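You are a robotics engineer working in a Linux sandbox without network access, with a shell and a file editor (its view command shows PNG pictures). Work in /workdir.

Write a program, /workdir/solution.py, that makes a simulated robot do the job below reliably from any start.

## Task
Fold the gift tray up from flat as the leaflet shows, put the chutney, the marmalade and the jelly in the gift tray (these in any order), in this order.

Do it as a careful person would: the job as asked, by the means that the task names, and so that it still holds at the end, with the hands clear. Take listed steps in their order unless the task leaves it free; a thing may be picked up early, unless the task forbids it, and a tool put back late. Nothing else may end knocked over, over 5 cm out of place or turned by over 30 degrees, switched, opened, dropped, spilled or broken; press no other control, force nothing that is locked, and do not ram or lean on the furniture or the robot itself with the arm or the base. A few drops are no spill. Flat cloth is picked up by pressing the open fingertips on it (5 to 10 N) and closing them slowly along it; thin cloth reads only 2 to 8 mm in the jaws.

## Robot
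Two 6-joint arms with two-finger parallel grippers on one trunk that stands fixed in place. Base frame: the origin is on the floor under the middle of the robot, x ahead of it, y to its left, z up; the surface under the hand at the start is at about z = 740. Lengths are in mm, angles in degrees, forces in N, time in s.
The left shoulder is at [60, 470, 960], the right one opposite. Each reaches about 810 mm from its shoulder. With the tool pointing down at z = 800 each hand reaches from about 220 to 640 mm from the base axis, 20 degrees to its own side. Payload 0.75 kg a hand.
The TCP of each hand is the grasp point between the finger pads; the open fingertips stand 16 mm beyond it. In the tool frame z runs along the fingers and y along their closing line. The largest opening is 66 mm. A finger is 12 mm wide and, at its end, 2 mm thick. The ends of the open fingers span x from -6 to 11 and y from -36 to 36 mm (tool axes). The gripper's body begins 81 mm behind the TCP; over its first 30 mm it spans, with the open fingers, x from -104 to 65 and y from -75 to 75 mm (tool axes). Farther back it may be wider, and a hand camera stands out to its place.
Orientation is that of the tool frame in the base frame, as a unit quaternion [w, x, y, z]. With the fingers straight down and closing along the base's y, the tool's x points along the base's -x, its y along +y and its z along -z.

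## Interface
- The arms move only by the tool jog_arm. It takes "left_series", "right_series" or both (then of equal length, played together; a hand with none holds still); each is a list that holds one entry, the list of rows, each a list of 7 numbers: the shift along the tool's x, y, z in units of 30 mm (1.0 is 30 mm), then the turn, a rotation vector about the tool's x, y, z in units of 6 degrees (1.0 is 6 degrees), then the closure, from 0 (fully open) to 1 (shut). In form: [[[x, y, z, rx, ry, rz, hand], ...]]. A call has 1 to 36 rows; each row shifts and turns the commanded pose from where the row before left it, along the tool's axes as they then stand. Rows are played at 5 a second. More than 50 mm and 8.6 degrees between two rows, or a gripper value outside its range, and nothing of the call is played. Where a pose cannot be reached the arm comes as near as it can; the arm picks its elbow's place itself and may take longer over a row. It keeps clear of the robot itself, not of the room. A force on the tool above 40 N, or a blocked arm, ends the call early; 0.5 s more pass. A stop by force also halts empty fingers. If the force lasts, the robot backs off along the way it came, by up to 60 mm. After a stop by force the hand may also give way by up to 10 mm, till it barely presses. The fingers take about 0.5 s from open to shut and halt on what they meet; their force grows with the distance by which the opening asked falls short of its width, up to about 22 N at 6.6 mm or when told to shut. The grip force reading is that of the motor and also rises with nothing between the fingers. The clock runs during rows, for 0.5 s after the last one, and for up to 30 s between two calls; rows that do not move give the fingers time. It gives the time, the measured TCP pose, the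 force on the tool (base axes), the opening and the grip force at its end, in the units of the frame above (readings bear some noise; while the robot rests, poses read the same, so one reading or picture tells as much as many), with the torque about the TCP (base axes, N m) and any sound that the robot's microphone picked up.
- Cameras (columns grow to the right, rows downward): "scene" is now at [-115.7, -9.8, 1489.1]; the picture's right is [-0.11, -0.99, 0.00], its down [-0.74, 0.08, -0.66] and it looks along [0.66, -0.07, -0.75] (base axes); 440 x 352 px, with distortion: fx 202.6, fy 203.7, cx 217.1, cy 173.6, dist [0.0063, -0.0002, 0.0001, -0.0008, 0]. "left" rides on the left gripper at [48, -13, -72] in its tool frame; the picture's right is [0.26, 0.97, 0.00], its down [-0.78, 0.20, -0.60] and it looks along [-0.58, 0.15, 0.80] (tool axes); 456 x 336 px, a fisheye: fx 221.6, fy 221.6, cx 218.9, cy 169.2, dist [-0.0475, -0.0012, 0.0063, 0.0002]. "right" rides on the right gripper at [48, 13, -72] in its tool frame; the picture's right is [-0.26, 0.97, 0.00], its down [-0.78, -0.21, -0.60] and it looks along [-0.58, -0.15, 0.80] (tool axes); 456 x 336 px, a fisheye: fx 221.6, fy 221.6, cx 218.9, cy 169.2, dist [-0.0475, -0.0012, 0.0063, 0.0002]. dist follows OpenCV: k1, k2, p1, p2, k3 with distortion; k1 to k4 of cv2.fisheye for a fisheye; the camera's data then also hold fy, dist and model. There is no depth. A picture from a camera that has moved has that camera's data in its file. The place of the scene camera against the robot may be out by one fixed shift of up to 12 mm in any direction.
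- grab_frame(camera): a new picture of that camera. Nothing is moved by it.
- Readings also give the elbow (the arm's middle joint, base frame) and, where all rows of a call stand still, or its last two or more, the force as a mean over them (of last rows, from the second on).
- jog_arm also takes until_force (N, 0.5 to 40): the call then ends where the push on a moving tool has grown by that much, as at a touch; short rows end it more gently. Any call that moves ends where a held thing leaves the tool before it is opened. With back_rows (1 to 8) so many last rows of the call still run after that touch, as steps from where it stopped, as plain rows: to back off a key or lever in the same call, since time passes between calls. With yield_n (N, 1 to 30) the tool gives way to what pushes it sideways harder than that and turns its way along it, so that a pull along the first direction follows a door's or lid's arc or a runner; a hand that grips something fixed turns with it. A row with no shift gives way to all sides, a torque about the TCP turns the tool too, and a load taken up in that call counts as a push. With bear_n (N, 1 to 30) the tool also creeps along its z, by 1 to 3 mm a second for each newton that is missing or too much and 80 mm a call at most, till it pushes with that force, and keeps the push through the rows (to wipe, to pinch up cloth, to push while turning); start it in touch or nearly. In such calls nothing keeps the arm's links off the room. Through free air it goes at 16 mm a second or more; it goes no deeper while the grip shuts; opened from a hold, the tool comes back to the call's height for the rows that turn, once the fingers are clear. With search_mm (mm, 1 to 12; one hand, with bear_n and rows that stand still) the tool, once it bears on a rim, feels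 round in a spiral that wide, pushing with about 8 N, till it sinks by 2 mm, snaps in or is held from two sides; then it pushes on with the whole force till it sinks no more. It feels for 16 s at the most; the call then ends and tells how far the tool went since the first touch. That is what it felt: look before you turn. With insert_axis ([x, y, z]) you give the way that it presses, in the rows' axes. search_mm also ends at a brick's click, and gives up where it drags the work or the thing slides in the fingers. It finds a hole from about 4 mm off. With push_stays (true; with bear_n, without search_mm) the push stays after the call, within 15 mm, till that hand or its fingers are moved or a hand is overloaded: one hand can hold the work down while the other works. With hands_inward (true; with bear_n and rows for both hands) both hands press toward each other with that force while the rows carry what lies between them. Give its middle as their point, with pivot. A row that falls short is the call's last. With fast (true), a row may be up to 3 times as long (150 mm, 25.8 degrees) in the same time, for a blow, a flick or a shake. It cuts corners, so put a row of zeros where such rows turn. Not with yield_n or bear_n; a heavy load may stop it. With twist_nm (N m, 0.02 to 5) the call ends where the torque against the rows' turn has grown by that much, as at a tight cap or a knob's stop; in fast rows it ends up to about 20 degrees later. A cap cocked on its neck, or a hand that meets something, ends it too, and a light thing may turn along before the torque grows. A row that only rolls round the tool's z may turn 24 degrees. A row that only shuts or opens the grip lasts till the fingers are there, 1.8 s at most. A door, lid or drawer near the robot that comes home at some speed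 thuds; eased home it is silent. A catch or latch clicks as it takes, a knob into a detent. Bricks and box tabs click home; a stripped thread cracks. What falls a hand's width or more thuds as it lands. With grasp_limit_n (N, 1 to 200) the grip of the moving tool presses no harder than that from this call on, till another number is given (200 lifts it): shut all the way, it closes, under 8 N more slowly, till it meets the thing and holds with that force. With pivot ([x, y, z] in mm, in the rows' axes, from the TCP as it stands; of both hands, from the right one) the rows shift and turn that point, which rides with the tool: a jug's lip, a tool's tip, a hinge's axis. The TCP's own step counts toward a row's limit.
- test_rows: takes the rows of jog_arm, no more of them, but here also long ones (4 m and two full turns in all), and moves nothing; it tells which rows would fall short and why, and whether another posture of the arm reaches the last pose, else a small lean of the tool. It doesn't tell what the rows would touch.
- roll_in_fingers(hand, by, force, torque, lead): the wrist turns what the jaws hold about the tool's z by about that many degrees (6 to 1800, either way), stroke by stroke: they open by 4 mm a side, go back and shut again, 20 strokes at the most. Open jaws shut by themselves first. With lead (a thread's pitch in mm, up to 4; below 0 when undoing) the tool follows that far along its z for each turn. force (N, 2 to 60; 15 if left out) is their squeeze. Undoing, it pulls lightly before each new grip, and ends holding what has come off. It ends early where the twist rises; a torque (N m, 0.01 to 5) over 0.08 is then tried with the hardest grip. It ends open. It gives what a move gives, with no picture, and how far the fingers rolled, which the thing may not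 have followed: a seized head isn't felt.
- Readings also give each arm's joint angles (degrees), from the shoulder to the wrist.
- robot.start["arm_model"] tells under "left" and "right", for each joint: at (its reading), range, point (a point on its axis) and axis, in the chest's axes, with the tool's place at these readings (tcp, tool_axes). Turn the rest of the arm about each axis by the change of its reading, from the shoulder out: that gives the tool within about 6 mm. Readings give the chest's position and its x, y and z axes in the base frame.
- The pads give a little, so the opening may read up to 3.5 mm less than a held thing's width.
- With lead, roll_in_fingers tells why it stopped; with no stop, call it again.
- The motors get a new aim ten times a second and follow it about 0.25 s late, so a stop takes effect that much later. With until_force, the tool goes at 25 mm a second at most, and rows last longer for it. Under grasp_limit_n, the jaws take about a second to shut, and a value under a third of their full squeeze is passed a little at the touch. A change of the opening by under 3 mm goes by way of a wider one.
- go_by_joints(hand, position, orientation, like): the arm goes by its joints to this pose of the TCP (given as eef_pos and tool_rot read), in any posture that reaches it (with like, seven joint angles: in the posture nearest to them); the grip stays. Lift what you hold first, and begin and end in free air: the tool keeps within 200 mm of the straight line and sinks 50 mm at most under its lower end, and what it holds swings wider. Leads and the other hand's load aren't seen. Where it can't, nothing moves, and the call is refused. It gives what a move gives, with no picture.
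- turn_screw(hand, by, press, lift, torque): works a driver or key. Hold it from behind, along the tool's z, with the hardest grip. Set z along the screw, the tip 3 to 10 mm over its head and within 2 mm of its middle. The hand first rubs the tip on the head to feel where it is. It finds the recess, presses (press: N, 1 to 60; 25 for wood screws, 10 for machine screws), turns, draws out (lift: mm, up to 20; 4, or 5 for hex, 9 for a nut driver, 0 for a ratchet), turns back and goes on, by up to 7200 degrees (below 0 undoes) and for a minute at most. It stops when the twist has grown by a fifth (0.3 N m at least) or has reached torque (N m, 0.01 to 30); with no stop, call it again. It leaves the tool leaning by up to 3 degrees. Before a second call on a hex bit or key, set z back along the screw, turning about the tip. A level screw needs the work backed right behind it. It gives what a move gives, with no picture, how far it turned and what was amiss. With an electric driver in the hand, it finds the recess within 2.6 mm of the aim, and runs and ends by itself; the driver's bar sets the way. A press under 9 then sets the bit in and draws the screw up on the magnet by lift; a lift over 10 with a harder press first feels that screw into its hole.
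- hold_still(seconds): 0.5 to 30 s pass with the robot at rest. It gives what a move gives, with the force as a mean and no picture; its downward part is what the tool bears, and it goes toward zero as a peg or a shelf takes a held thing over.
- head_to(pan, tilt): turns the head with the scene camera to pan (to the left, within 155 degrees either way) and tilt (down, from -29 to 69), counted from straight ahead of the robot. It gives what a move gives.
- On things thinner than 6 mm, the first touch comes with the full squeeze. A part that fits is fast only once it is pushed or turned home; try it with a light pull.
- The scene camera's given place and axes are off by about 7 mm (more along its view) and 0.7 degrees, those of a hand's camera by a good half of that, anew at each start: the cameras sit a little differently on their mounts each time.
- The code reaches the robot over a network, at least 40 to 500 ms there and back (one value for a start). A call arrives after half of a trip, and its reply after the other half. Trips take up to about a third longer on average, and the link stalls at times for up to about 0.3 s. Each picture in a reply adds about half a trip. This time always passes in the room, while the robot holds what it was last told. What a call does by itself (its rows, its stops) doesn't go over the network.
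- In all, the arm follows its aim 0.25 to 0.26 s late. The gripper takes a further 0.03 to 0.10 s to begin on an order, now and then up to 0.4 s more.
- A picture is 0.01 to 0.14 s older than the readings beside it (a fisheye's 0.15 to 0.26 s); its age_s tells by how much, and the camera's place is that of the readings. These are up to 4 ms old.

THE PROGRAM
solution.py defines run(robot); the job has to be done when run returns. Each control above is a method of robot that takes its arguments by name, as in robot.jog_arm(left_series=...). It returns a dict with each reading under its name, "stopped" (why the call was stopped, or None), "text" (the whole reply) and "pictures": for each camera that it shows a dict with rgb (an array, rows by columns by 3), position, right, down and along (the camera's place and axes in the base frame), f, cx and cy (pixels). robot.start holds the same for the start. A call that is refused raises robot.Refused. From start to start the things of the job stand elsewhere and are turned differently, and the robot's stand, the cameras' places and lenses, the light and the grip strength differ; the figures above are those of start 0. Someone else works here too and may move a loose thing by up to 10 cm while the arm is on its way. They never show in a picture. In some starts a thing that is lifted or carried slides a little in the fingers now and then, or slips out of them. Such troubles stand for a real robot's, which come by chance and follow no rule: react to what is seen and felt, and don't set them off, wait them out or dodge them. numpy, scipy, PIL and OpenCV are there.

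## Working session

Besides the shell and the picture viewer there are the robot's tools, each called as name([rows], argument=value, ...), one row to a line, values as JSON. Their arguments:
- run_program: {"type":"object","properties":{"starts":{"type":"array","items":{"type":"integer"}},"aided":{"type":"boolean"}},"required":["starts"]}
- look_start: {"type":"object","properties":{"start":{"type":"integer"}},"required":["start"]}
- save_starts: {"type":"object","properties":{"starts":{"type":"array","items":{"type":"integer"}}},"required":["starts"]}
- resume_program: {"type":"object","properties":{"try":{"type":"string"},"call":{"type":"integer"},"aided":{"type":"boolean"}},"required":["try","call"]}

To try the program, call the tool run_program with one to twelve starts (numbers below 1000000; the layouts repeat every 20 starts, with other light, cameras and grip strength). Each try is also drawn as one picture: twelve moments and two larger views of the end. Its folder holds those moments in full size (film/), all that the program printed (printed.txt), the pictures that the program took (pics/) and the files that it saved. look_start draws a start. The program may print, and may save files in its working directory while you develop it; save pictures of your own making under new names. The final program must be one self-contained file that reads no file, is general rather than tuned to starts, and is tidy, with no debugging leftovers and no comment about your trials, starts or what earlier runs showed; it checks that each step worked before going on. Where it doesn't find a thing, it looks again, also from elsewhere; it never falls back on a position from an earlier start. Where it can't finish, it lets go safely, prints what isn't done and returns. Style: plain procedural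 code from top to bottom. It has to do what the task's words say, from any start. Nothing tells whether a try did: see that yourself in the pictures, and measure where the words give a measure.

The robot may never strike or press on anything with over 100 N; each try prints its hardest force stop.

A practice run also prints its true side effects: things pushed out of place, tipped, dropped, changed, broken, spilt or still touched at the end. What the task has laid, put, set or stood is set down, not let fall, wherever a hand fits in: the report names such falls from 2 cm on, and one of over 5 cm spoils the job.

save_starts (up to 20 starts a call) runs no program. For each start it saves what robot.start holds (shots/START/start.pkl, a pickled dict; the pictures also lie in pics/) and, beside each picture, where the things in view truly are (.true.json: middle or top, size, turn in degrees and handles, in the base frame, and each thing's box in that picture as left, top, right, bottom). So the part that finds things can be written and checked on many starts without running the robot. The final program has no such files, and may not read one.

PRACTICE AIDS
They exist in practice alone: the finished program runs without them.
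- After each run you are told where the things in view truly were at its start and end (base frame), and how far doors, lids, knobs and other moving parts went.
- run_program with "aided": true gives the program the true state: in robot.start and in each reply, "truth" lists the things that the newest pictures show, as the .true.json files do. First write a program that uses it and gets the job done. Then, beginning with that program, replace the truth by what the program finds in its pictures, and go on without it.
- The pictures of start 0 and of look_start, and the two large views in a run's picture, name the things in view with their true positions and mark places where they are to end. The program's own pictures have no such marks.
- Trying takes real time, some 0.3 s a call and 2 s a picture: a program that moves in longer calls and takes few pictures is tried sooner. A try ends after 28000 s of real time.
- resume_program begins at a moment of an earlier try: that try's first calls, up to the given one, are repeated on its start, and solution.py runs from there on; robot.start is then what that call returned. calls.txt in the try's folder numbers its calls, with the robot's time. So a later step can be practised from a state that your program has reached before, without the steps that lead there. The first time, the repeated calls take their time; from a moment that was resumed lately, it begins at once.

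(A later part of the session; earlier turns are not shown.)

View /workdir/runs/090_start508/film.png

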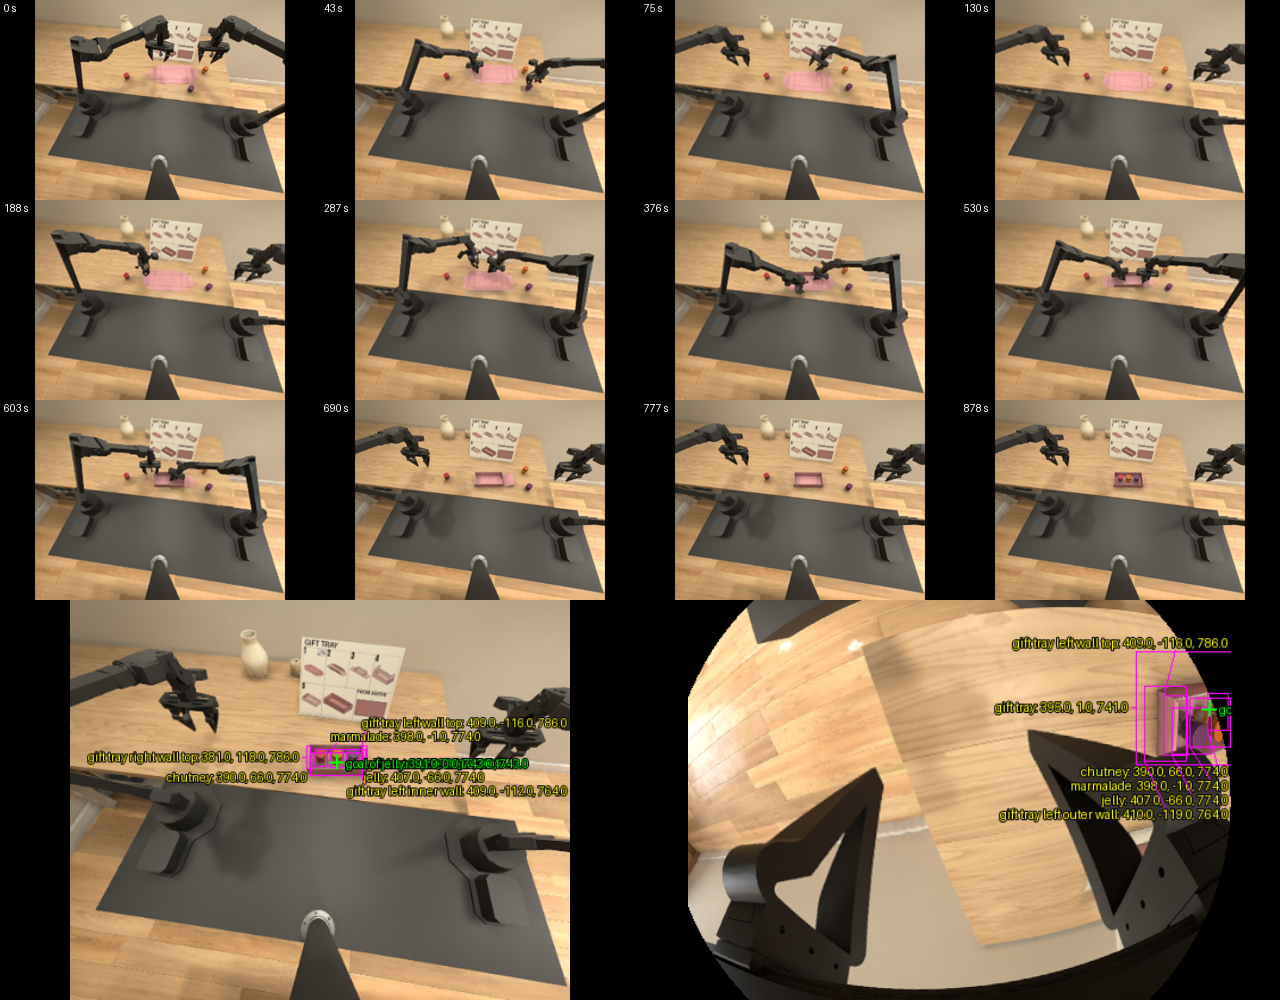

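```bash
cd /workdir; python3 - <<'E'
from PIL import Image, ImageDraw
import glob
ds=sorted(glob.glob('runs/090_*'))
W=Image.new('RGB',(4*400,3*300))
for i,d in enumerate(ds):
    f=sorted(glob.glob(d+'/film/11_*'))[0]
    im=Image.open(f).convert('RGB').crop((220,95,420,245)).resize((400,300),Image.LANCZOS)
    ImageDraw.Draw(im).text((4,4),d[-3:],fill=(255,255,0))
    W.paste(im,(400*(i%4),300*(i//4)))
W.save('v/ends090.png')
E
cmp final.py solution.py && echo same; cmp solution.py runs/090_start501/solution.py && echo same_as_run; grep -n "open(\|pickle\|truth\|import \|print(" solution.py; grep -n "#" solution.py
```

```text
same
same_as_run
8:import copy
9:import re
10:from contextlib import suppress
12:import cv2
13:import numpy as np
14:from scipy.spatial.transform import Rotation
1135:        print(f"putting the {name} back: {trouble}")
1525:            print(f"{what}: not done yet")
1527:            print(f"{what}: {trouble}")
1599:        print("The tray is folded and holds the three jars.")
1603:        print(f"Stopped: {trouble}. Not done: {', '.join(undone)}.")
16:# ---- Geometry of the arms
134:# ---- Moving the soft arms
136:# Per joint: N m for a degree of give, degrees lost to friction, degrees of sag for a N m of weight.
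141:# What is known so far of the things on the table, and of each arm.
261:        # Card that slides out from between the fingers stops the rows too, but is no mishap.
308:# ---- Cameras
353:# ---- A model of the card, and laying it on a picture
355:# The tray's axes: x across it, away from the robot; y along it, to the left; z up from the table.
369:# The angles that a crease is looked for at; an end's three creases go together.
451:    # Card that is lit only by the wood's glow shows redder and less blue.
519:    # A cut edge isn't pink, so there the outline is that of the face turned to the camera.
562:# ---- Finding the tray and the jars
831:# ---- Common moves
928:# ---- Handling the jars
976:        # It counts as fallen over till it is seen to stand.
1156:        # The flat grip that reaches a far jar doesn't fit into the tray, so such a jar is fetched first.
1163:# ---- Making room for the folding
1173:    # A finger can't lift the card's edge where that lies flush with the table's.
1271:        # A jar that has been seen before is looked for again by the hand that takes it.
1278:        # The picture is off by a steady amount, so it counts for less where it shows the tray just as before.
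1320:# ---- Folding
1450:        # The ear of a leaning wall stands too high for the rim to fold over it.
1472:        # An end that has sprung back needs the other finger behind its outer wall, and its rim dragged down between the two.
1480:        # Closing on the way up lifts the tabs over the floor; sliding down pinched drags them into the slots.
1492:        # The tabs may stick in their slots just short of the click.
1514:# ---- The job
```

View /workdir/v/ends090.png

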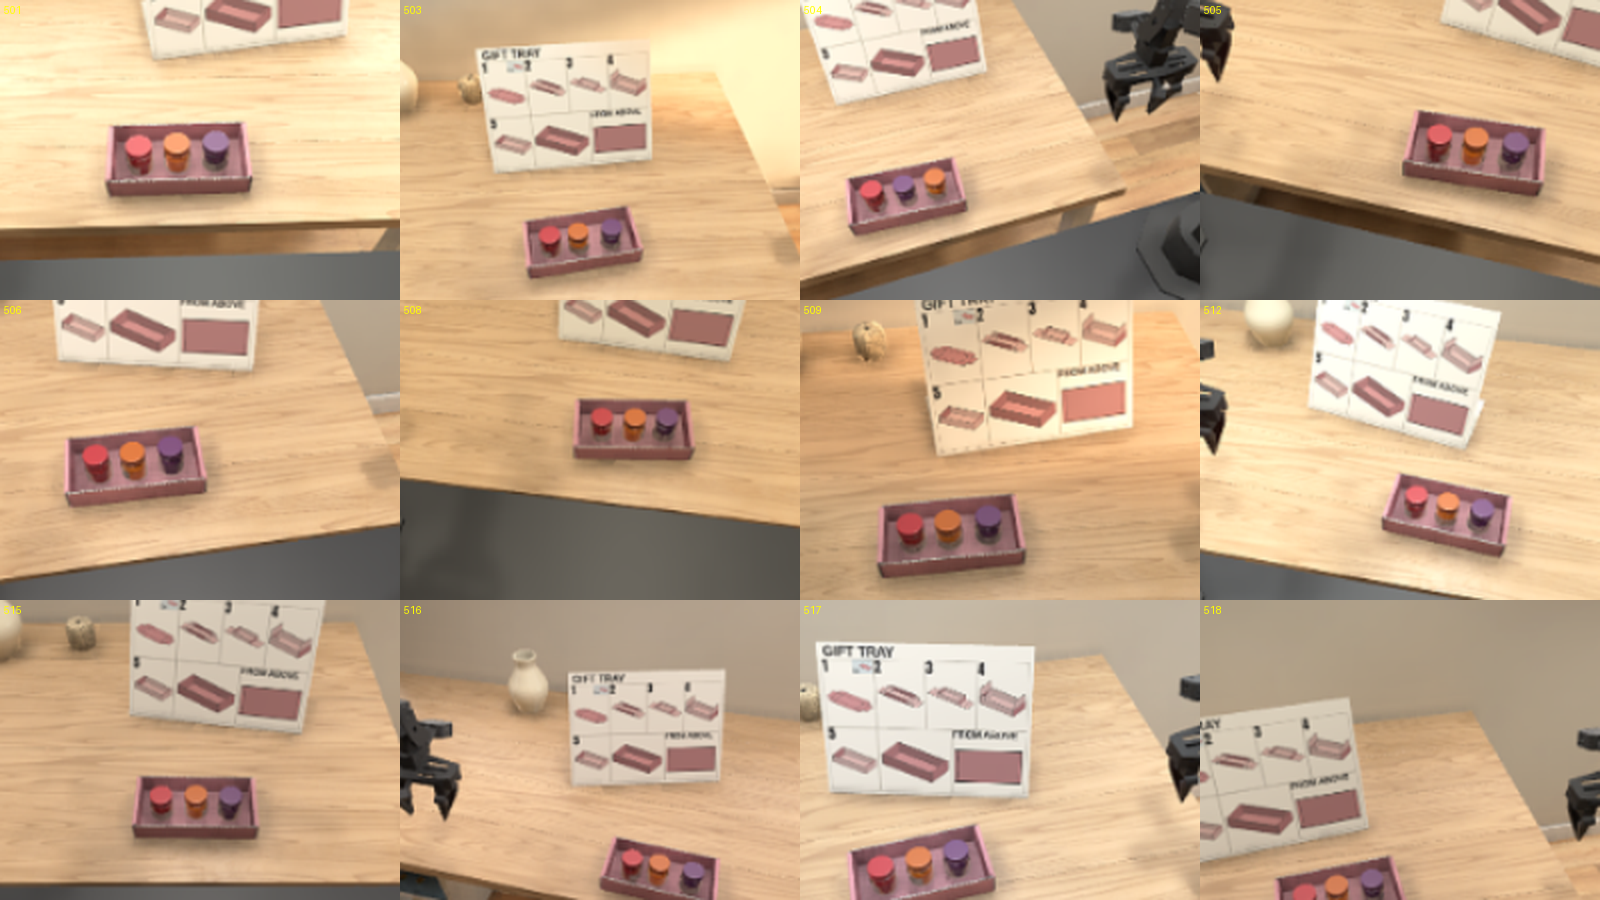

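run_program(starts=[520,522,527,530,531,533,534,539])

```text
start 520: the program ran to its end; ended at 777 s after 322 calls; force stops 0; side effects: none; picture: runs/091_start520/film.png
truly, at the start (base frame, mm): gift tray middle [491.0, -93.0, 741.0], turned 85.0 degrees; chutney middle [351.0, 295.0, 771.0], turned 95.0 degrees; gift tray inside top [487.0, -92.0, 743.0], turned 85.0 degrees; marmalade middle [350.0, -330.0, 771.0], turned 153.0 degrees; jelly middle [350.0, -498.0, 771.0], turned 42.0 degrees; gift tray left inner wall middle [475.0, -287.0, 741.0], turned to -0.0 degrees (shut 90.0, open 0.0); gift tray left wall top middle [477.0, -262.0, 741.0], turned to -0.0 degrees (shut 90.0, open 0.0); gift tray left back ear middle [399.0, -229.0, 741.0], turned to 0.0 degrees (shut 90.0, open 0.0); gift tray left outer wall middle [479.0, -236.0, 741.0], turned to 0.0 degrees (shut 90.0, open 0.0); gift tray left front ear middle [560.0, -242.0, 741.0], turned to -0.0 degrees (shut 90.0, open 0.0); gift tray right back ear middle [422.0, 56.0, 741.0], turned to -0.0 degrees (shut 90.0, open 0.0); gift tray back wall middle [409.0, -86.0, 741.0], turned to -0.0 degrees (shut 90.0, open 0.0); gift tray right outer wall middle [502.0, 50.0, 741.0], turned to 0.0 degrees (shut 90.0, open 0.0); gift tray right wall top middle [504.0, 76.0, 741.0], turned to -0.0 degrees (shut 90.0, open 0.0); gift tray right inner wall middle [506.0, 101.0, 741.0], turned to -0.0 degrees (shut 90.0, open 0.0); gift tray right front ear middle [582.0, 43.0, 741.0], turned to 0.0 degrees (shut 90.0, open 0.0)
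truly, at the end (base frame, mm): gift tray middle [407.0, 3.0, 741.0], turned 89.0 degrees; chutney middle [411.0, 73.0, 774.0], turned 63.0 degrees; gift tray inside top [403.0, 3.0, 743.0], turned 89.0 degrees; marmalade middle [409.0, 2.0, 774.0], turned -147.0 degrees; jelly middle [406.0, -64.0, 774.0], turned 101.0 degrees; gift tray right wall top middle [409.0, 121.0, 786.0], turned to 89.5 degrees (shut 90.0, open 0.0); gift tray left wall top middle [405.0, -115.0, 786.0], turned to 89.8 degrees (shut 90.0, open 0.0); gift tray right back ear middle [375.0, 121.0, 763.0], turned to 89.5 degrees (shut 90.0, open 0.0); gift tray right outer wall middle [409.0, 124.0, 764.0], turned to 89.3 degrees (shut 90.0, open 0.0); gift tray left outer wall middle [405.0, -118.0, 764.0], turned to 89.3 degrees (shut 90.0, open 0.0); gift tray right inner wall middle [409.0, 117.0, 764.0], turned to 89.6 degrees (shut 90.0, open 0.0); gift tray left inner wall middle [405.0, -111.0, 764.0], turned to 89.3 degrees (shut 90.0, open 0.0); gift tray left front ear middle [439.0, -115.0, 764.0], turned to 89.5 degrees (shut 90.0, open 0.0)
truly, parts that move: gift tray left inner wall turns from 90 (shut) to 0 (open) degrees: -0 at the start, -0 to 109.8 on the way, 89.3 at the end; gift tray left wall top turns from 90 (shut) to 0 (open) degrees: -0 at the start, -0 to 99 on the way, 89.8 at the end; gift tray left back ear turns from 90 (shut) to 0 (open) degrees: 0 at the start, -77.3 to 163.7 on the way, 89.5 at the end; gift tray left outer wall turns from 90 (shut) to 0 (open) degrees: 0 at the start, 0 to 90.4 on the way, 89.3 at the end; gift tray left front ear turns from 90 (shut) to 0 (open) degrees: -0 at the start, -72.4 to 171.9 on the way, 89.5 at the end; gift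 tray right back ear turns from 90 (shut) to 0 (open) degrees: -0 at the start, -77.3 to 170.1 on the way, 89.5 at the end; gift tray back wall turns from 90 (shut) to 0 (open) degrees: -0 at the start, -0 to 160.6 on the way, 88.3 at the end; gift tray right outer wall turns from 90 (shut) to 0 (open) degrees: 0 at the start, 0 to 90.2 on the way, 89.3 at the end
The tray is folded and holds the three jars.

start 522: the program ran to its end; ended at 895 s after 386 calls; force stops 0; side effects: none; picture: runs/091_start522/film.png
truly, at the start (base frame, mm): gift tray middle [406.0, 103.0, 741.0], turned -109.0 degrees; chutney middle [321.0, 324.0, 771.0], turned -19.0 degrees; gift tray inside top [410.0, 102.0, 743.0], turned -109.0 degrees; marmalade middle [570.0, 15.0, 771.0], turned 26.0 degrees; jelly middle [348.0, -236.0, 771.0], turned -138.0 degrees; gift tray right inner wall middle [342.0, -81.0, 741.0], turned to -0.0 degrees (shut 90.0, open 0.0); gift tray right wall top middle [351.0, -57.0, 741.0], turned to -0.0 degrees (shut 90.0, open 0.0); gift tray right outer wall middle [359.0, -33.0, 741.0], turned to 0.0 degrees (shut 90.0, open 0.0); gift tray right back ear middle [435.0, -58.0, 741.0], turned to -0.0 degrees (shut 90.0, open 0.0); gift tray right front ear middle [283.0, -6.0, 741.0], turned to 0.0 degrees (shut 90.0, open 0.0); gift tray left front ear middle [377.0, 264.0, 741.0], turned to -0.0 degrees (shut 90.0, open 0.0); gift tray back wall middle [483.0, 76.0, 741.0], turned to -0.0 degrees (shut 90.0, open 0.0); gift tray front wall middle [329.0, 130.0, 741.0], turned to -0.0 degrees (shut 90.0, open 0.0); gift tray left outer wall middle [453.0, 239.0, 741.0], turned to 0.0 degrees (shut 90.0, open 0.0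); gift tray left wall top middle [461.0, 263.0, 741.0], turned to -0.0 degrees (shut 90.0, open 0.0); gift tray left inner wall middle [470.0, 287.0, 741.0], turned to -0.0 degrees (shut 90.0, open 0.0)
truly, at the end (base frame, mm): gift tray middle [384.0, 14.0, 741.0], turned -96.0 degrees; chutney middle [397.0, 85.0, 774.0], turned -55.0 degrees; gift tray inside top [388.0, 14.0, 743.0], turned -96.0 degrees; marmalade middle [385.0, 15.0, 774.0], turned -7.0 degrees; jelly middle [378.0, -53.0, 774.0], turned -126.0 degrees; gift tray left wall top middle [396.0, 131.0, 786.0], turned to 89.9 degrees (shut 90.0, open 0.0); gift tray left outer wall middle [396.0, 135.0, 764.0], turned to 89.3 degrees (shut 90.0, open 0.0); gift tray left inner wall middle [395.0, 128.0, 764.0], turned to 89.1 degrees (shut 90.0, open 0.0); gift tray left back ear middle [430.0, 128.0, 764.0], turned to 89.5 degrees (shut 90.0, open 0.0); gift tray right wall top middle [372.0, -103.0, 786.0], turned to 89.6 degrees (shut 90.0, open 0.0); gift tray right outer wall middle [372.0, -106.0, 764.0], turned to 89.3 degrees (shut 90.0, open 0.0); gift tray right front ear middle [339.0, -99.0, 763.0], turned to 89.5 degrees (shut 90.0, open 0.0); gift tray right inner wall middle [373.0, -99.0, 764.0], turned to 89.5 degrees (shut 90.0, open 0.0); gift tray right back ear middle [406.0, -106.0, 764.0], turned to 89.5 degrees (shut 90.0, open 0.0)
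truly, parts that move: gift tray right inner wall turns from 90 (shut) to 0 (open) degrees: -0 at the start, -0 to 110.3 on the way, 89.5 at the end; gift tray right wall top turns from 90 (shut) to 0 (open) degrees: -0 at the start, -0.3 to 99.2 on the way, 89.6 at the end; gift tray right outer wall turns from 90 (shut) to 0 (open) degrees: 0 at the start, -0.1 to 90.5 on the way, 89.3 at the end; gift tray right back ear turns from 90 (shut) to 0 (open) degrees: -0 at the start, -74 to 171.1 on the way, 89.5 at the end; gift tray right front ear turns from 90 (shut) to 0 (open) degrees: 0 at the start, -76.5 to 163.4 on the way, 89.5 at the end; gift tray left front ear turns from 90 (shut) to 0 (open) degrees: -0 at the start, -76.5 to 168.7 on the way, 89.5 at the end; gift tray back wall turns from 90 (shut) to 0 (open) degrees: -0 at the start, -0 to 159.9 on the way, 87.6 at the end; gift tray front wall turns from 90 (shut) to 0 (open) degrees: -0 at the start, -0 to 160.3 on the way, 90 at the end
loosen the far wall: the marmalade is too far off for this grip
put the marmalade in: the marmalade is too far off for this grip
The tray is folded and holds the three jars.

start 527: the program ran to its end; ended at 883 s after 357 calls; force stops 1, the hardest at 40 N; side effects: none; picture: runs/091_start527/film.png
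truly, at the start (base frame, mm): gift tray middle [373.0, -82.0, 741.0], turned -87.0 degrees; chutney middle [445.0, 258.0, 771.0], turned -23.0 degrees; gift tray inside top [377.0, -82.0, 743.0], turned -87.0 degrees; marmalade middle [546.0, -201.0, 771.0], turned 76.0 degrees; jelly middle [421.0, -435.0, 771.0], turned 110.0 degrees; gift tray right inner wall middle [384.0, -276.0, 741.0], turned to -0.0 degrees (shut 90.0, open 0.0); gift tray right wall top middle [383.0, -251.0, 741.0], turned to -0.0 degrees (shut 90.0, open 0.0); gift tray right outer wall middle [381.0, -225.0, 741.0], turned to 0.0 degrees (shut 90.0, open 0.0); gift tray right front ear middle [301.0, -229.0, 741.0], turned to 0.0 degrees (shut 90.0, open 0.0); gift tray left outer wall middle [364.0, 61.0, 741.0], turned to 0.0 degrees (shut 90.0, open 0.0); gift tray left wall top middle [362.0, 87.0, 741.0], turned to -0.0 degrees (shut 90.0, open 0.0); gift tray left front ear middle [284.0, 56.0, 741.0], turned to -0.0 degrees (shut 90.0, open 0.0); gift tray left inner wall middle [361.0, 113.0, 741.0], turned to -0.0 degrees (shut 90.0, open 0.0); gift tray right back ear middle [461.0, -220.0, 741.0], turned to -0.0 degrees (shut 90.0, open 0.0); gift tray left back ear middle [444.0, 66.0, 741.0], turned to 0.0 degrees (shut 90.0, open 0.0); gift tray front wall middle [291.0, -87.0, 741.0], turned to -0.0 degrees (shut 90.0, open 0.0)
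truly, at the end (base frame, mm): gift tray middle [388.0, 2.0, 741.0], turned -87.0 degrees; chutney middle [384.0, 64.0, 774.0], turned -57.0 degrees; gift tray inside top [392.0, 2.0, 743.0], turned -87.0 degrees; marmalade middle [391.0, 3.0, 774.0], turned 99.0 degrees; jelly middle [395.0, -64.0, 774.0], turned 161.0 degrees; gift tray right wall top middle [395.0, -116.0, 786.0], turned to 89.7 degrees (shut 90.0, open 0.0); gift tray left wall top middle [382.0, 119.0, 786.0], turned to 93.8 degrees (shut 90.0, open 0.0); gift tray left front ear middle [348.0, 117.0, 763.0], turned to 89.5 degrees (shut 90.0, open 0.0); gift tray left outer wall middle [382.0, 123.0, 764.0], turned to 89.4 degrees (shut 90.0, open 0.0); gift tray right outer wall middle [395.0, -119.0, 764.0], turned to 89.3 degrees (shut 90.0, open 0.0); gift tray right inner wall middle [394.0, -112.0, 764.0], turned to 89.4 degrees (shut 90.0, open 0.0); gift tray left inner wall middle [382.0, 116.0, 764.0], turned to 85.3 degrees (shut 90.0, open 0.0); gift tray right back ear middle [429.0, -114.0, 764.0], turned to 89.5 degrees (shut 90.0, open 0.0)
truly, parts that move: gift tray right inner wall turns from 90 (shut) to 0 (open) degrees: -0 at the start, -0 to 108.4 on the way, 89.4 at the end; gift tray right wall top turns from 90 (shut) to 0 (open) degrees: -0 at the start, -0 to 99 on the way, 89.7 at the end; gift tray right outer wall turns from 90 (shut) to 0 (open) degrees: 0 at the start, 0 to 90.5 on the way, 89.3 at the end; gift tray right front ear turns from 90 (shut) to 0 (open) degrees: 0 at the start, -76.8 to 164.3 on the way, 89.5 at the end; gift tray left outer wall turns from 90 (shut) to 0 (open) degrees: 0 at the start, 0 to 90.5 on the way, 89.4 at the end; gift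 tray left wall top turns from 90 (shut) to 0 (open) degrees: -0 at the start, -0.2 to 97.7 on the way, 93.8 at the end; gift tray left front ear turns from 90 (shut) to 0 (open) degrees: -0 at the start, -76.8 to 168.4 on the way, 89.5 at the end; gift tray left inner wall turns from 90 (shut) to 0 (open) degrees: -0 at the start, -0 to 104.3 on the way, 85.3 at the end
raise the far wall: stopped in row 14 (right hand): the force on the tool passed its limit at 40 N (the readings are from after the stop); the commanded pose is now the measured one
The tray is folded and holds the three jars.

start 530: the program ran to its end; ended at 916 s after 371 calls; force stops 1, the hardest at 40 N; side effects: none; picture: runs/091_start530/film.png
truly, at the start (base frame, mm): gift tray middle [427.0, -17.0, 741.0], turned -121.0 degrees; chutney middle [395.0, 347.0, 771.0], turned 119.0 degrees; gift tray inside top [431.0, -20.0, 743.0], turned -121.0 degrees; marmalade middle [583.0, -239.0, 771.0], turned 40.0 degrees; jelly middle [357.0, -342.0, 771.0], turned 119.0 degrees; gift tray right wall top middle [339.0, -162.0, 741.0], turned to -0.0 degrees (shut 90.0, open 0.0); gift tray right inner wall middle [326.0, -184.0, 741.0], turned to -0.0 degrees (shut 90.0, open 0.0); gift tray right back ear middle [421.0, -181.0, 741.0], turned to -0.0 degrees (shut 90.0, open 0.0); gift tray right outer wall middle [353.0, -140.0, 741.0], turned to 0.0 degrees (shut 90.0, open 0.0); gift tray right front ear middle [284.0, -98.0, 741.0], turned to 0.0 degrees (shut 90.0, open 0.0); gift tray front wall middle [358.0, 25.0, 741.0], turned to -0.0 degrees (shut 90.0, open 0.0); gift tray left front ear middle [433.0, 146.0, 741.0], turned to -0.0 degrees (shut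 90.0, open 0.0); gift tray back wall middle [497.0, -60.0, 741.0], turned to -0.0 degrees (shut 90.0, open 0.0); gift tray left outer wall middle [502.0, 105.0, 741.0], turned to 0.0 degrees (shut 90.0, open 0.0); gift tray left wall top middle [516.0, 127.0, 741.0], turned to -0.0 degrees (shut 90.0, open 0.0); gift tray left inner wall middle [529.0, 149.0, 741.0], turned to -0.0 degrees (shut 90.0, open 0.0)
truly, at the end (base frame, mm): gift tray middle [379.0, 5.0, 741.0], turned -88.0 degrees; chutney middle [378.0, 72.0, 774.0], turned 90.0 degrees; gift tray inside top [383.0, 5.0, 743.0], turned -88.0 degrees; marmalade middle [383.0, 2.0, 774.0], turned 68.0 degrees; jelly middle [385.0, -60.0, 774.0], turned 150.0 degrees; gift tray left wall top middle [375.0, 123.0, 786.0], turned to 91.2 degrees (shut 90.0, open 0.0); gift tray left outer wall middle [375.0, 126.0, 764.0], turned to 89.3 degrees (shut 90.0, open 0.0); gift tray right wall top middle [383.0, -113.0, 786.0], turned to 90.5 degrees (shut 90.0, open 0.0); gift tray left inner wall middle [375.0, 119.0, 764.0], turned to 87.9 degrees (shut 90.0, open 0.0); gift tray right outer wall middle [383.0, -116.0, 764.0], turned to 89.3 degrees (shut 90.0, open 0.0); gift tray left back ear middle [409.0, 124.0, 764.0], turned to 89.5 degrees (shut 90.0, open 0.0); gift tray right inner wall middle [382.0, -109.0, 764.0], turned to 88.6 degrees (shut 90.0, open 0.0); gift tray right back ear middle [417.0, -111.0, 764.0], turned to 89.5 degrees (shut 90.0, open 0.0)
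truly, parts that move: gift tray right wall top turns from 90 (shut) to 0 (open) degrees: -0 at the start, -0.1 to 99.2 on the way, 90.5 at the end; gift tray right inner wall turns from 90 (shut) to 0 (open) degrees: -0 at the start, -0.1 to 103.2 on the way, 88.6 at the end; gift tray right back ear turns from 90 (shut) to 0 (open) degrees: -0 at the start, -76 to 172 on the way, 89.5 at the end; gift tray right outer wall turns from 90 (shut) to 0 (open) degrees: 0 at the start, 0 to 90.3 on the way, 89.3 at the end; gift tray right front ear turns from 90 (shut) to 0 (open) degrees: 0 at the start, -74.9 to 162.9 on the way, 89.5 at the end; gift tray front wall turns from 90 (shut) to 0 (open) degrees: -0 at the start, -0 to 159.9 on the way, 89.6 at the end; gift tray left front ear turns from 90 (shut) to 0 (open) degrees: -0 at the start, -74.9 to 167.6 on the way, 89.5 at the end; gift tray back wall turns from 90 (shut) to 0 (open) degrees: -0 at the start, -0 to 160.4 on the way, 87.9 at the end
raise the far wall: stopped in row 28 (right hand): the force on the tool passed its limit at 40 N (the readings are from after the stop); the commanded pose is now the measured one
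The tray is folded and holds the three jars.

start 531: the program ran to its end; ended at 739 s after 302 calls; force stops 0; side effects: none; picture: runs/091_start531/film.png
truly, at the start (base frame, mm): gift tray middle [455.0, 53.0, 741.0], turned -81.0 degrees; chutney middle [309.0, 114.0, 771.0], turned 47.0 degrees; gift tray inside top [459.0, 53.0, 743.0], turned -81.0 degrees; marmalade middle [392.0, -318.0, 771.0], turned 77.0 degrees; jelly middle [393.0, -455.0, 771.0], turned -56.0 degrees; gift tray front wall middle [375.0, 40.0, 741.0], turned to -0.0 degrees (shut 90.0, open 0.0); gift tray left front ear middle [354.0, 181.0, 741.0], turned to -0.0 degrees (shut 90.0, open 0.0); gift tray left outer wall middle [433.0, 194.0, 741.0], turned to 0.0 degrees (shut 90.0, open 0.0); gift tray left wall top middle [429.0, 220.0, 741.0], turned to -0.0 degrees (shut 90.0, open 0.0); gift tray right front ear middle [398.0, -101.0, 741.0], turned to 0.0 degrees (shut 90.0, open 0.0); gift tray left inner wall middle [425.0, 245.0, 741.0], turned to -0.0 degrees (shut 90.0, open 0.0); gift tray back wall middle [536.0, 65.0, 741.0], turned to -0.0 degrees (shut 90.0, open 0.0); gift tray right outer wall middle [478.0, -89.0, 741.0], turned to 0.0 degrees (shut 90.0, open 0.0); gift tray left back ear middle [513.0, 206.0, 741.0], turned to 0.0 degrees (shut 90.0, open 0.0); gift tray right wall top middle [482.0, -115.0, 741.0], turned to -0.0 degrees (shut 90.0, open 0.0); gift tray right inner wall middle [486.0, -140.0, 741.0], turned to -0.0 degrees (shut 90.0, open 0.0)
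truly, at the end (base frame, mm): gift tray middle [397.0, 1.0, 741.0], turned -93.0 degrees; chutney middle [401.0, 66.0, 774.0], turned 38.0 degrees; gift tray inside top [401.0, 1.0, 743.0], turned -93.0 degrees; marmalade middle [403.0, 4.0, 774.0], turned 111.0 degrees; jelly middle [397.0, -64.0, 774.0], turned -6.0 degrees; gift tray right wall top middle [390.0, -116.0, 786.0], turned to 91.0 degrees (shut 90.0, open 0.0); gift tray left wall top middle [403.0, 119.0, 786.0], turned to 89.9 degrees (shut 90.0, open 0.0); gift tray right outer wall middle [390.0, -119.0, 764.0], turned to 89.3 degrees (shut 90.0, open 0.0); gift tray right inner wall middle [390.0, -112.0, 764.0], turned to 88.1 degrees (shut 90.0, open 0.0); gift tray left outer wall middle [403.0, 122.0, 764.0], turned to 89.3 degrees (shut 90.0, open 0.0); gift tray right back ear middle [425.0, -118.0, 764.0], turned to 89.5 degrees (shut 90.0, open 0.0); gift tray left inner wall middle [403.0, 115.0, 764.0], turned to 89.2 degrees (shut 90.0, open 0.0); gift tray left back ear middle [438.0, 117.0, 764.0], turned to 89.5 degrees (shut 90.0, open 0.0)
truly, parts that move: gift tray front wall turns from 90 (shut) to 0 (open) degrees: -0 at the start, -0 to 160.7 on the way, 89.7 at the end; gift tray left front ear turns from 90 (shut) to 0 (open) degrees: -0 at the start, -77.8 to 169.4 on the way, 89.5 at the end; gift tray left outer wall turns from 90 (shut) to 0 (open) degrees: 0 at the start, 0 to 90.5 on the way, 89.3 at the end; gift tray left wall top turns from 90 (shut) to 0 (open) degrees: -0 at the start, -0 to 98.9 on the way, 89.9 at the end; gift tray right front ear turns from 90 (shut) to 0 (open) degrees: 0 at the start, -77.8 to 166.7 on the way, 89.5 at the end; gift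 tray left inner wall turns from 90 (shut) to 0 (open) degrees: -0 at the start, -0 to 109 on the way, 89.2 at the end; gift tray back wall turns from 90 (shut) to 0 (open) degrees: -0 at the start, -0 to 159.9 on the way, 86.2 at the end; gift tray right outer wall turns from 90 (shut) to 0 (open) degrees: 0 at the start, -0.1 to 90.4 on the way, 89.3 at the end
The tray is folded and holds the three jars.

start 533: the program ran to its end; ended at 810 s after 302 calls; force stops 0; side effects: none; picture: runs/091_start533/film.png
truly, at the start (base frame, mm): gift tray middle [512.0, -23.0, 741.0], turned -95.0 degrees; chutney middle [324.0, 114.0, 771.0], turned 35.0 degrees; gift tray inside top [516.0, -23.0, 743.0], turned -95.0 degrees; marmalade middle [544.0, -394.0, 771.0], turned -107.0 degrees; jelly middle [394.0, -358.0, 771.0], turned 80.0 degrees; gift tray left front ear middle [443.0, 126.0, 741.0], turned to -0.0 degrees (shut 90.0, open 0.0); gift tray front wall middle [431.0, -16.0, 741.0], turned to -0.0 degrees (shut 90.0, open 0.0); gift tray left outer wall middle [524.0, 120.0, 741.0], turned to 0.0 degrees (shut 90.0, open 0.0); gift tray left wall top middle [526.0, 146.0, 741.0], turned to -0.0 degrees (shut 90.0, open 0.0); gift tray left inner wall middle [528.0, 171.0, 741.0], turned to -0.0 degrees (shut 90.0, open 0.0); gift tray right front ear middle [421.0, -159.0, 741.0], turned to 0.0 degrees (shut 90.0, open 0.0); gift tray right inner wall middle [497.0, -217.0, 741.0], turned to -0.0 degrees (shut 90.0, open 0.0); gift tray left back ear middle [603.0, 113.0, 741.0], turned to 0.0 degrees (shut 90.0, open 0.0); gift tray right wall top middle [499.0, -191.0, 741.0], turned to -0.0 degrees (shut 90.0, open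 0.0); gift tray back wall middle [593.0, -29.0, 741.0], turned to -0.0 degrees (shut 90.0, open 0.0); gift tray right outer wall middle [501.0, -166.0, 741.0], turned to 0.0 degrees (shut 90.0, open 0.0)
truly, at the end (base frame, mm): gift tray middle [407.0, 5.0, 741.0], turned -91.0 degrees; chutney middle [411.0, 71.0, 774.0], turned 26.0 degrees; gift tray inside top [411.0, 5.0, 743.0], turned -91.0 degrees; marmalade middle [407.0, -62.0, 774.0], turned -66.0 degrees; jelly middle [407.0, 7.0, 774.0], turned 131.0 degrees; gift tray left wall top middle [409.0, 122.0, 786.0], turned to 92.0 degrees (shut 90.0, open 0.0); gift tray left outer wall middle [409.0, 126.0, 764.0], turned to 89.3 degrees (shut 90.0, open 0.0); gift tray right wall top middle [405.0, -113.0, 787.0], turned to 88.6 degrees (shut 90.0, open 0.0); gift tray left inner wall middle [409.0, 119.0, 764.0], turned to 87.1 degrees (shut 90.0, open 0.0); gift tray right outer wall middle [405.0, -116.0, 764.0], turned to 89.3 degrees (shut 90.0, open 0.0); gift tray left back ear middle [444.0, 122.0, 764.0], turned to 89.5 degrees (shut 90.0, open 0.0); gift tray right inner wall middle [405.0, -109.0, 765.0], turned to 90.5 degrees (shut 90.0, open 0.0); gift tray right back ear middle [440.0, -114.0, 764.0], turned to 89.5 degrees (shut 90.0, open 0.0)
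truly, parts that move: gift tray left front ear turns from 90 (shut) to 0 (open) degrees: -0 at the start, -77.6 to 169.9 on the way, 89.5 at the end; gift tray front wall turns from 90 (shut) to 0 (open) degrees: -0 at the start, -0 to 160.6 on the way, 89.3 at the end; gift tray left outer wall turns from 90 (shut) to 0 (open) degrees: 0 at the start, 0 to 90 on the way, 89.3 at the end; gift tray left wall top turns from 90 (shut) to 0 (open) degrees: -0 at the start, -0 to 98.4 on the way, 92 at the end; gift tray left inner wall turns from 90 (shut) to 0 (open) degrees: -0 at the start, -0 to 109.4 on the way, 87.1 at the end; gift tray right front ear turns from 90 (shut) to 0 (open) degrees: 0 at the start, -77.6 to 161.9 on the way, 89.5 at the end; gift tray right inner wall turns from 90 (shut) to 0 (open) degrees: -0 at the start, -0 to 110.7 on the way, 90.5 at the end; gift tray left back ear turns from 90 (shut) to 0 (open) degrees: 0 at the start, -65.4 to 172 on the way, 89.5 at the end
The tray is folded and holds the three jars.

start 534: the program ran to its end; ended at 1028 s after 396 calls; force stops 1, the hardest at 40 N; side effects: none; picture: runs/091_start534/film.png
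truly, at the start (base frame, mm): gift tray middle [491.0, -179.0, 741.0], turned -80.0 degrees; chutney middle [434.0, 73.0, 771.0], turned 75.0 degrees; gift tray inside top [495.0, -178.0, 743.0], turned -80.0 degrees; marmalade middle [345.0, -353.0, 771.0], turned 4.0 degrees; jelly middle [288.0, -150.0, 771.0], turned -35.0 degrees; gift tray right front ear middle [436.0, -333.0, 741.0], turned to 0.0 degrees (shut 90.0, open 0.0); gift tray right inner wall middle [524.0, -371.0, 741.0], turned to -0.0 degrees (shut 90.0, open 0.0); gift tray right wall top middle [520.0, -346.0, 741.0], turned to -0.0 degrees (shut 90.0, open 0.0); gift tray left front ear middle [388.0, -52.0, 741.0], turned to -0.0 degrees (shut 90.0, open 0.0); gift tray right outer wall middle [516.0, -320.0, 741.0], turned to 0.0 degrees (shut 90.0, open 0.0); gift tray left inner wall middle [458.0, 13.0, 741.0], turned to -0.0 degrees (shut 90.0, open 0.0); gift tray left wall top middle [462.0, -12.0, 741.0], turned to -0.0 degrees (shut 90.0, open 0.0); gift tray left outer wall middle [467.0, -37.0, 741.0], turned to 0.0 degrees (shut 90.0, open 0.0); gift tray right back ear middle [595.0, -306.0, 741.0], turned to -0.0 degrees (shut 90.0, open 0.0); gift tray front wall middle [411.0, -193.0, 741.0], turned to -0.0 degrees (shut 90.0, open 0.0); gift tray left back ear middle [546.0, -24.0, 741.0], turned to 0.0 degrees (shut 90.0, open 0.0)
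truly, at the end (base frame, mm): gift tray middle [388.0, -15.0, 741.0], turned -92.0 degrees; chutney middle [382.0, 48.0, 774.0], turned 66.0 degrees; gift tray inside top [392.0, -15.0, 743.0], turned -92.0 degrees; marmalade middle [380.0, -79.0, 774.0], turned 28.0 degrees; jelly middle [389.0, -14.0, 774.0], turned -82.0 degrees; gift tray right wall top middle [383.0, -133.0, 786.0], turned to 91.6 degrees (shut 90.0, open 0.0); gift tray right outer wall middle [383.0, -136.0, 764.0], turned to 89.3 degrees (shut 90.0, open 0.0); gift tray right inner wall middle [384.0, -129.0, 764.0], turned to 87.5 degrees (shut 90.0, open 0.0); gift tray left wall top middle [393.0, 103.0, 786.0], turned to 92.3 degrees (shut 90.0, open 0.0); gift tray right back ear middle [418.0, -134.0, 764.0], turned to 89.5 degrees (shut 90.0, open 0.0); gift tray left front ear middle [359.0, 104.0, 763.0], turned to 89.5 degrees (shut 90.0, open 0.0); gift tray left outer wall middle [393.0, 106.0, 764.0], turned to 89.3 degrees (shut 90.0, open 0.0); gift tray left inner wall middle [393.0, 99.0, 764.0], turned to 86.8 degrees (shut 90.0, open 0.0)
truly, parts that move: gift tray right front ear turns from 90 (shut) to 0 (open) degrees: 0 at the start, -77 to 163.8 on the way, 89.5 at the end; gift tray right inner wall turns from 90 (shut) to 0 (open) degrees: -0 at the start, -0 to 110.5 on the way, 87.5 at the end; gift tray right wall top turns from 90 (shut) to 0 (open) degrees: -0 at the start, -0.1 to 99 on the way, 91.6 at the end; gift tray left front ear turns from 90 (shut) to 0 (open) degrees: -0 at the start, -77 to 171.5 on the way, 89.5 at the end; gift tray right outer wall turns from 90 (shut) to 0 (open) degrees: 0 at the start, 0 to 90.1 on the way, 89.3 at the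 end; gift tray left inner wall turns from 90 (shut) to 0 (open) degrees: -0 at the start, -0.1 to 109 on the way, 86.8 at the end; gift tray left wall top turns from 90 (shut) to 0 (open) degrees: -0 at the start, -0.2 to 98.4 on the way, 92.3 at the end; gift tray left outer wall turns from 90 (shut) to 0 (open) degrees: 0 at the start, 0 to 90.5 on the way, 89.3 at the end
roll the left end in: stopped in row 5 (right hand): the force on the tool passed its limit at 40 N (the readings are from after the stop); the commanded pose is now the measured one
The tray is folded and holds the three jars.

start 539: the program ran to its end; ended at 768 s after 309 calls; force stops 1, the hardest at 40 N; side effects: none; picture: runs/091_start539/film.png
truly, at the start (base frame, mm): gift tray middle [422.0, 58.0, 741.0], turned -107.0 degrees; chutney middle [592.0, 334.0, 771.0], turned 44.0 degrees; gift tray inside top [426.0, 57.0, 743.0], turned -107.0 degrees; marmalade middle [359.0, -388.0, 771.0], turned -114.0 degrees; jelly middle [522.0, -304.0, 771.0], turned 49.0 degrees; gift tray front wall middle [344.0, 81.0, 741.0], turned to -0.0 degrees (shut 90.0, open 0.0); gift tray left front ear middle [387.0, 218.0, 741.0], turned to -0.0 degrees (shut 90.0, open 0.0); gift tray right front ear middle [303.0, -56.0, 741.0], turned to 0.0 degrees (shut 90.0, open 0.0); gift tray left outer wall middle [464.0, 195.0, 741.0], turned to 0.0 degrees (shut 90.0, open 0.0); gift tray right inner wall middle [365.0, -129.0, 741.0], turned to -0.0 degrees (shut 90.0, open 0.0); gift tray back wall middle [500.0, 34.0, 741.0], turned to -0.0 degrees (shut 90.0, open 0.0); gift tray right wall top middle [372.0, -104.0, 741.0], turned to -0.0 degrees (shut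 90.0, open 0.0); gift tray right outer wall middle [380.0, -80.0, 741.0], turned to 0.0 degrees (shut 90.0, open 0.0); gift tray left wall top middle [471.0, 220.0, 741.0], turned to -0.0 degrees (shut 90.0, open 0.0); gift tray left inner wall middle [479.0, 244.0, 741.0], turned to -0.0 degrees (shut 90.0, open 0.0); gift tray left back ear middle [540.0, 171.0, 741.0], turned to 0.0 degrees (shut 90.0, open 0.0)
truly, at the end (base frame, mm): gift tray middle [398.0, 10.0, 741.0], turned -94.0 degrees; chutney middle [402.0, 78.0, 774.0], turned -6.0 degrees; gift tray inside top [402.0, 10.0, 743.0], turned -94.0 degrees; marmalade middle [395.0, -55.0, 774.0], turned -80.0 degrees; jelly middle [398.0, 9.0, 774.0], turned 83.0 degrees; gift tray left wall top middle [405.0, 128.0, 786.0], turned to 91.3 degrees (shut 90.0, open 0.0); gift tray left front ear middle [371.0, 130.0, 764.0], turned to 89.5 degrees (shut 90.0, open 0.0); gift tray left outer wall middle [405.0, 131.0, 764.0], turned to 89.3 degrees (shut 90.0, open 0.0); gift tray right wall top middle [390.0, -107.0, 786.0], turned to 91.5 degrees (shut 90.0, open 0.0); gift tray left inner wall middle [405.0, 124.0, 764.0], turned to 87.8 degrees (shut 90.0, open 0.0); gift tray right outer wall middle [390.0, -111.0, 764.0], turned to 89.3 degrees (shut 90.0, open 0.0); gift tray left back ear middle [440.0, 125.0, 764.0], turned to 89.5 degrees (shut 90.0, open 0.0); gift tray right inner wall middle [390.0, -103.0, 764.0], turned to 87.6 degrees (shut 90.0, open 0.0); gift tray right back ear middle [425.0, -109.0, 764.0], turned to 89.5 degrees (shut 90.0, open 0.0)
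truly, parts that move: gift tray front wall turns from 90 (shut) to 0 (open) degrees: -0 at the start, -0 to 160.8 on the way, 87.4 at the end; gift tray left front ear turns from 90 (shut) to 0 (open) degrees: -0 at the start, -78.1 to 169.4 on the way, 89.5 at the end; gift tray right front ear turns from 90 (shut) to 0 (open) degrees: 0 at the start, -78.1 to 169.5 on the way, 89.5 at the end; gift tray left outer wall turns from 90 (shut) to 0 (open) degrees: 0 at the start, 0 to 90.1 on the way, 89.3 at the end; gift tray right inner wall turns from 90 (shut) to 0 (open) degrees: -0 at the start, -0 to 109.5 on the way, 87.6 at the end; gift tray back wall turns from 90 (shut) to 0 (open) degrees: -0 at the start, -0 to 150.7 on the way, 86 at the end; gift tray right wall top turns from 90 (shut) to 0 (open) degrees: -0 at the start, -0.3 to 98.9 on the way, 91.5 at the end; gift tray right outer wall turns from 90 (shut) to 0 (open) degrees: 0 at the start, -0.1 to 90.4 on the way, 89.3 at the end
raise the far wall: stopped in row 2 (right hand): the force on the tool passed its limit at 40 N (the readings are from after the stop); the commanded pose is now the measured one
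The tray is folded and holds the three jars.
```

```bash
cd /workdir; python3 - <<'E'
from PIL import Image, ImageDraw
import glob
ds=sorted(glob.glob('runs/091_*'))+['runs/090_start516','runs/090_start517','runs/090_start518']
W=Image.new('RGB',(4*400,3*320))
for i,d in enumerate(ds):
    f=sorted(glob.glob(d+'/film/11_*'))[0]
    im=Image.open(f).convert('RGB').crop((195,90,445,290)).resize((400,320),Image.LANCZOS)
    ImageDraw.Draw(im).text((4,4),d[-3:],fill=(0,0,255))
    W.paste(im,(400*(i%4),320*(i//4)))
W.save('v/ends091.png')
E
cmp solution.py runs/091_start520/solution.py && echo same_as_run; cat runs/09[01]_*/printed.txt | cut -c1-60 | sed 's/row [0-9]*/row/' | sort | uniq -c; grep -il "thud\|left the tool\|slip" runs/09[01]_*/calls.txt
```

```text
same_as_run
     20 The tray is folded and holds the three jars.
      2 loosen the far wall: not done yet
      1 loosen the far wall: the marmalade is too far off for this g
      2 loosen the left end: not done yet
      2 put the marmalade in: the marmalade is too far off for this 
      1 raise the far wall: not done yet
      4 raise the far wall: stopped in row (right hand): the forc
      3 raise the far wall: stopped in row (right hand): the force
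      1 raise the near wall: stopped in row (right hand): the for
      2 roll the left end in: stopped in row (right hand): the for
```

View /workdir/v/ends091.png

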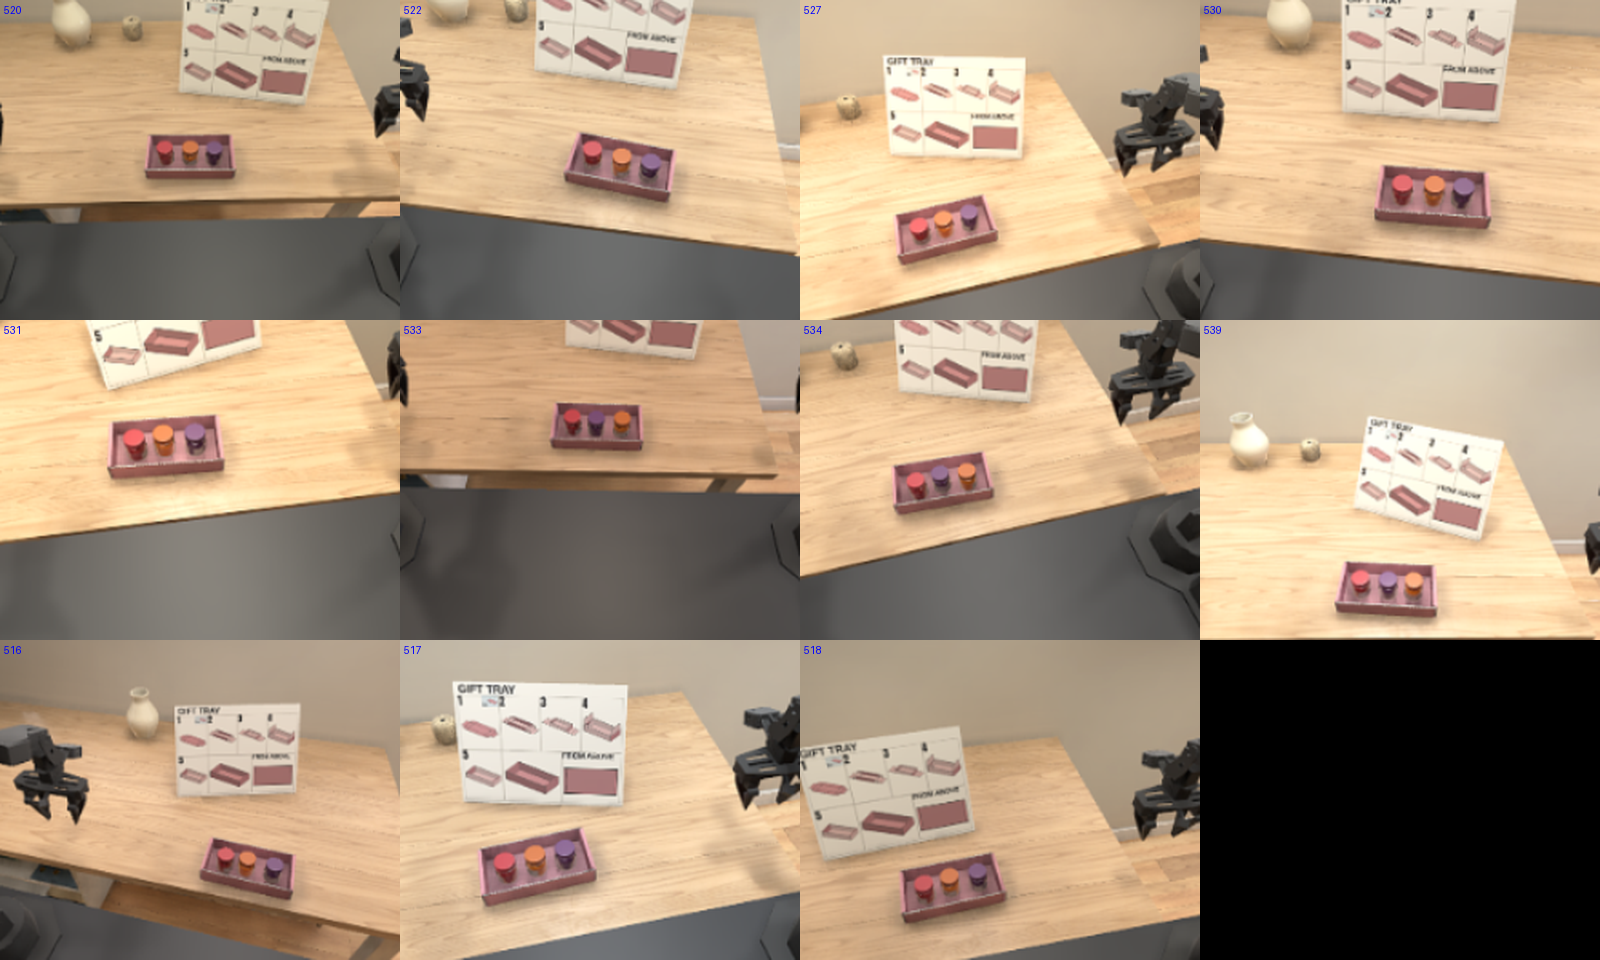

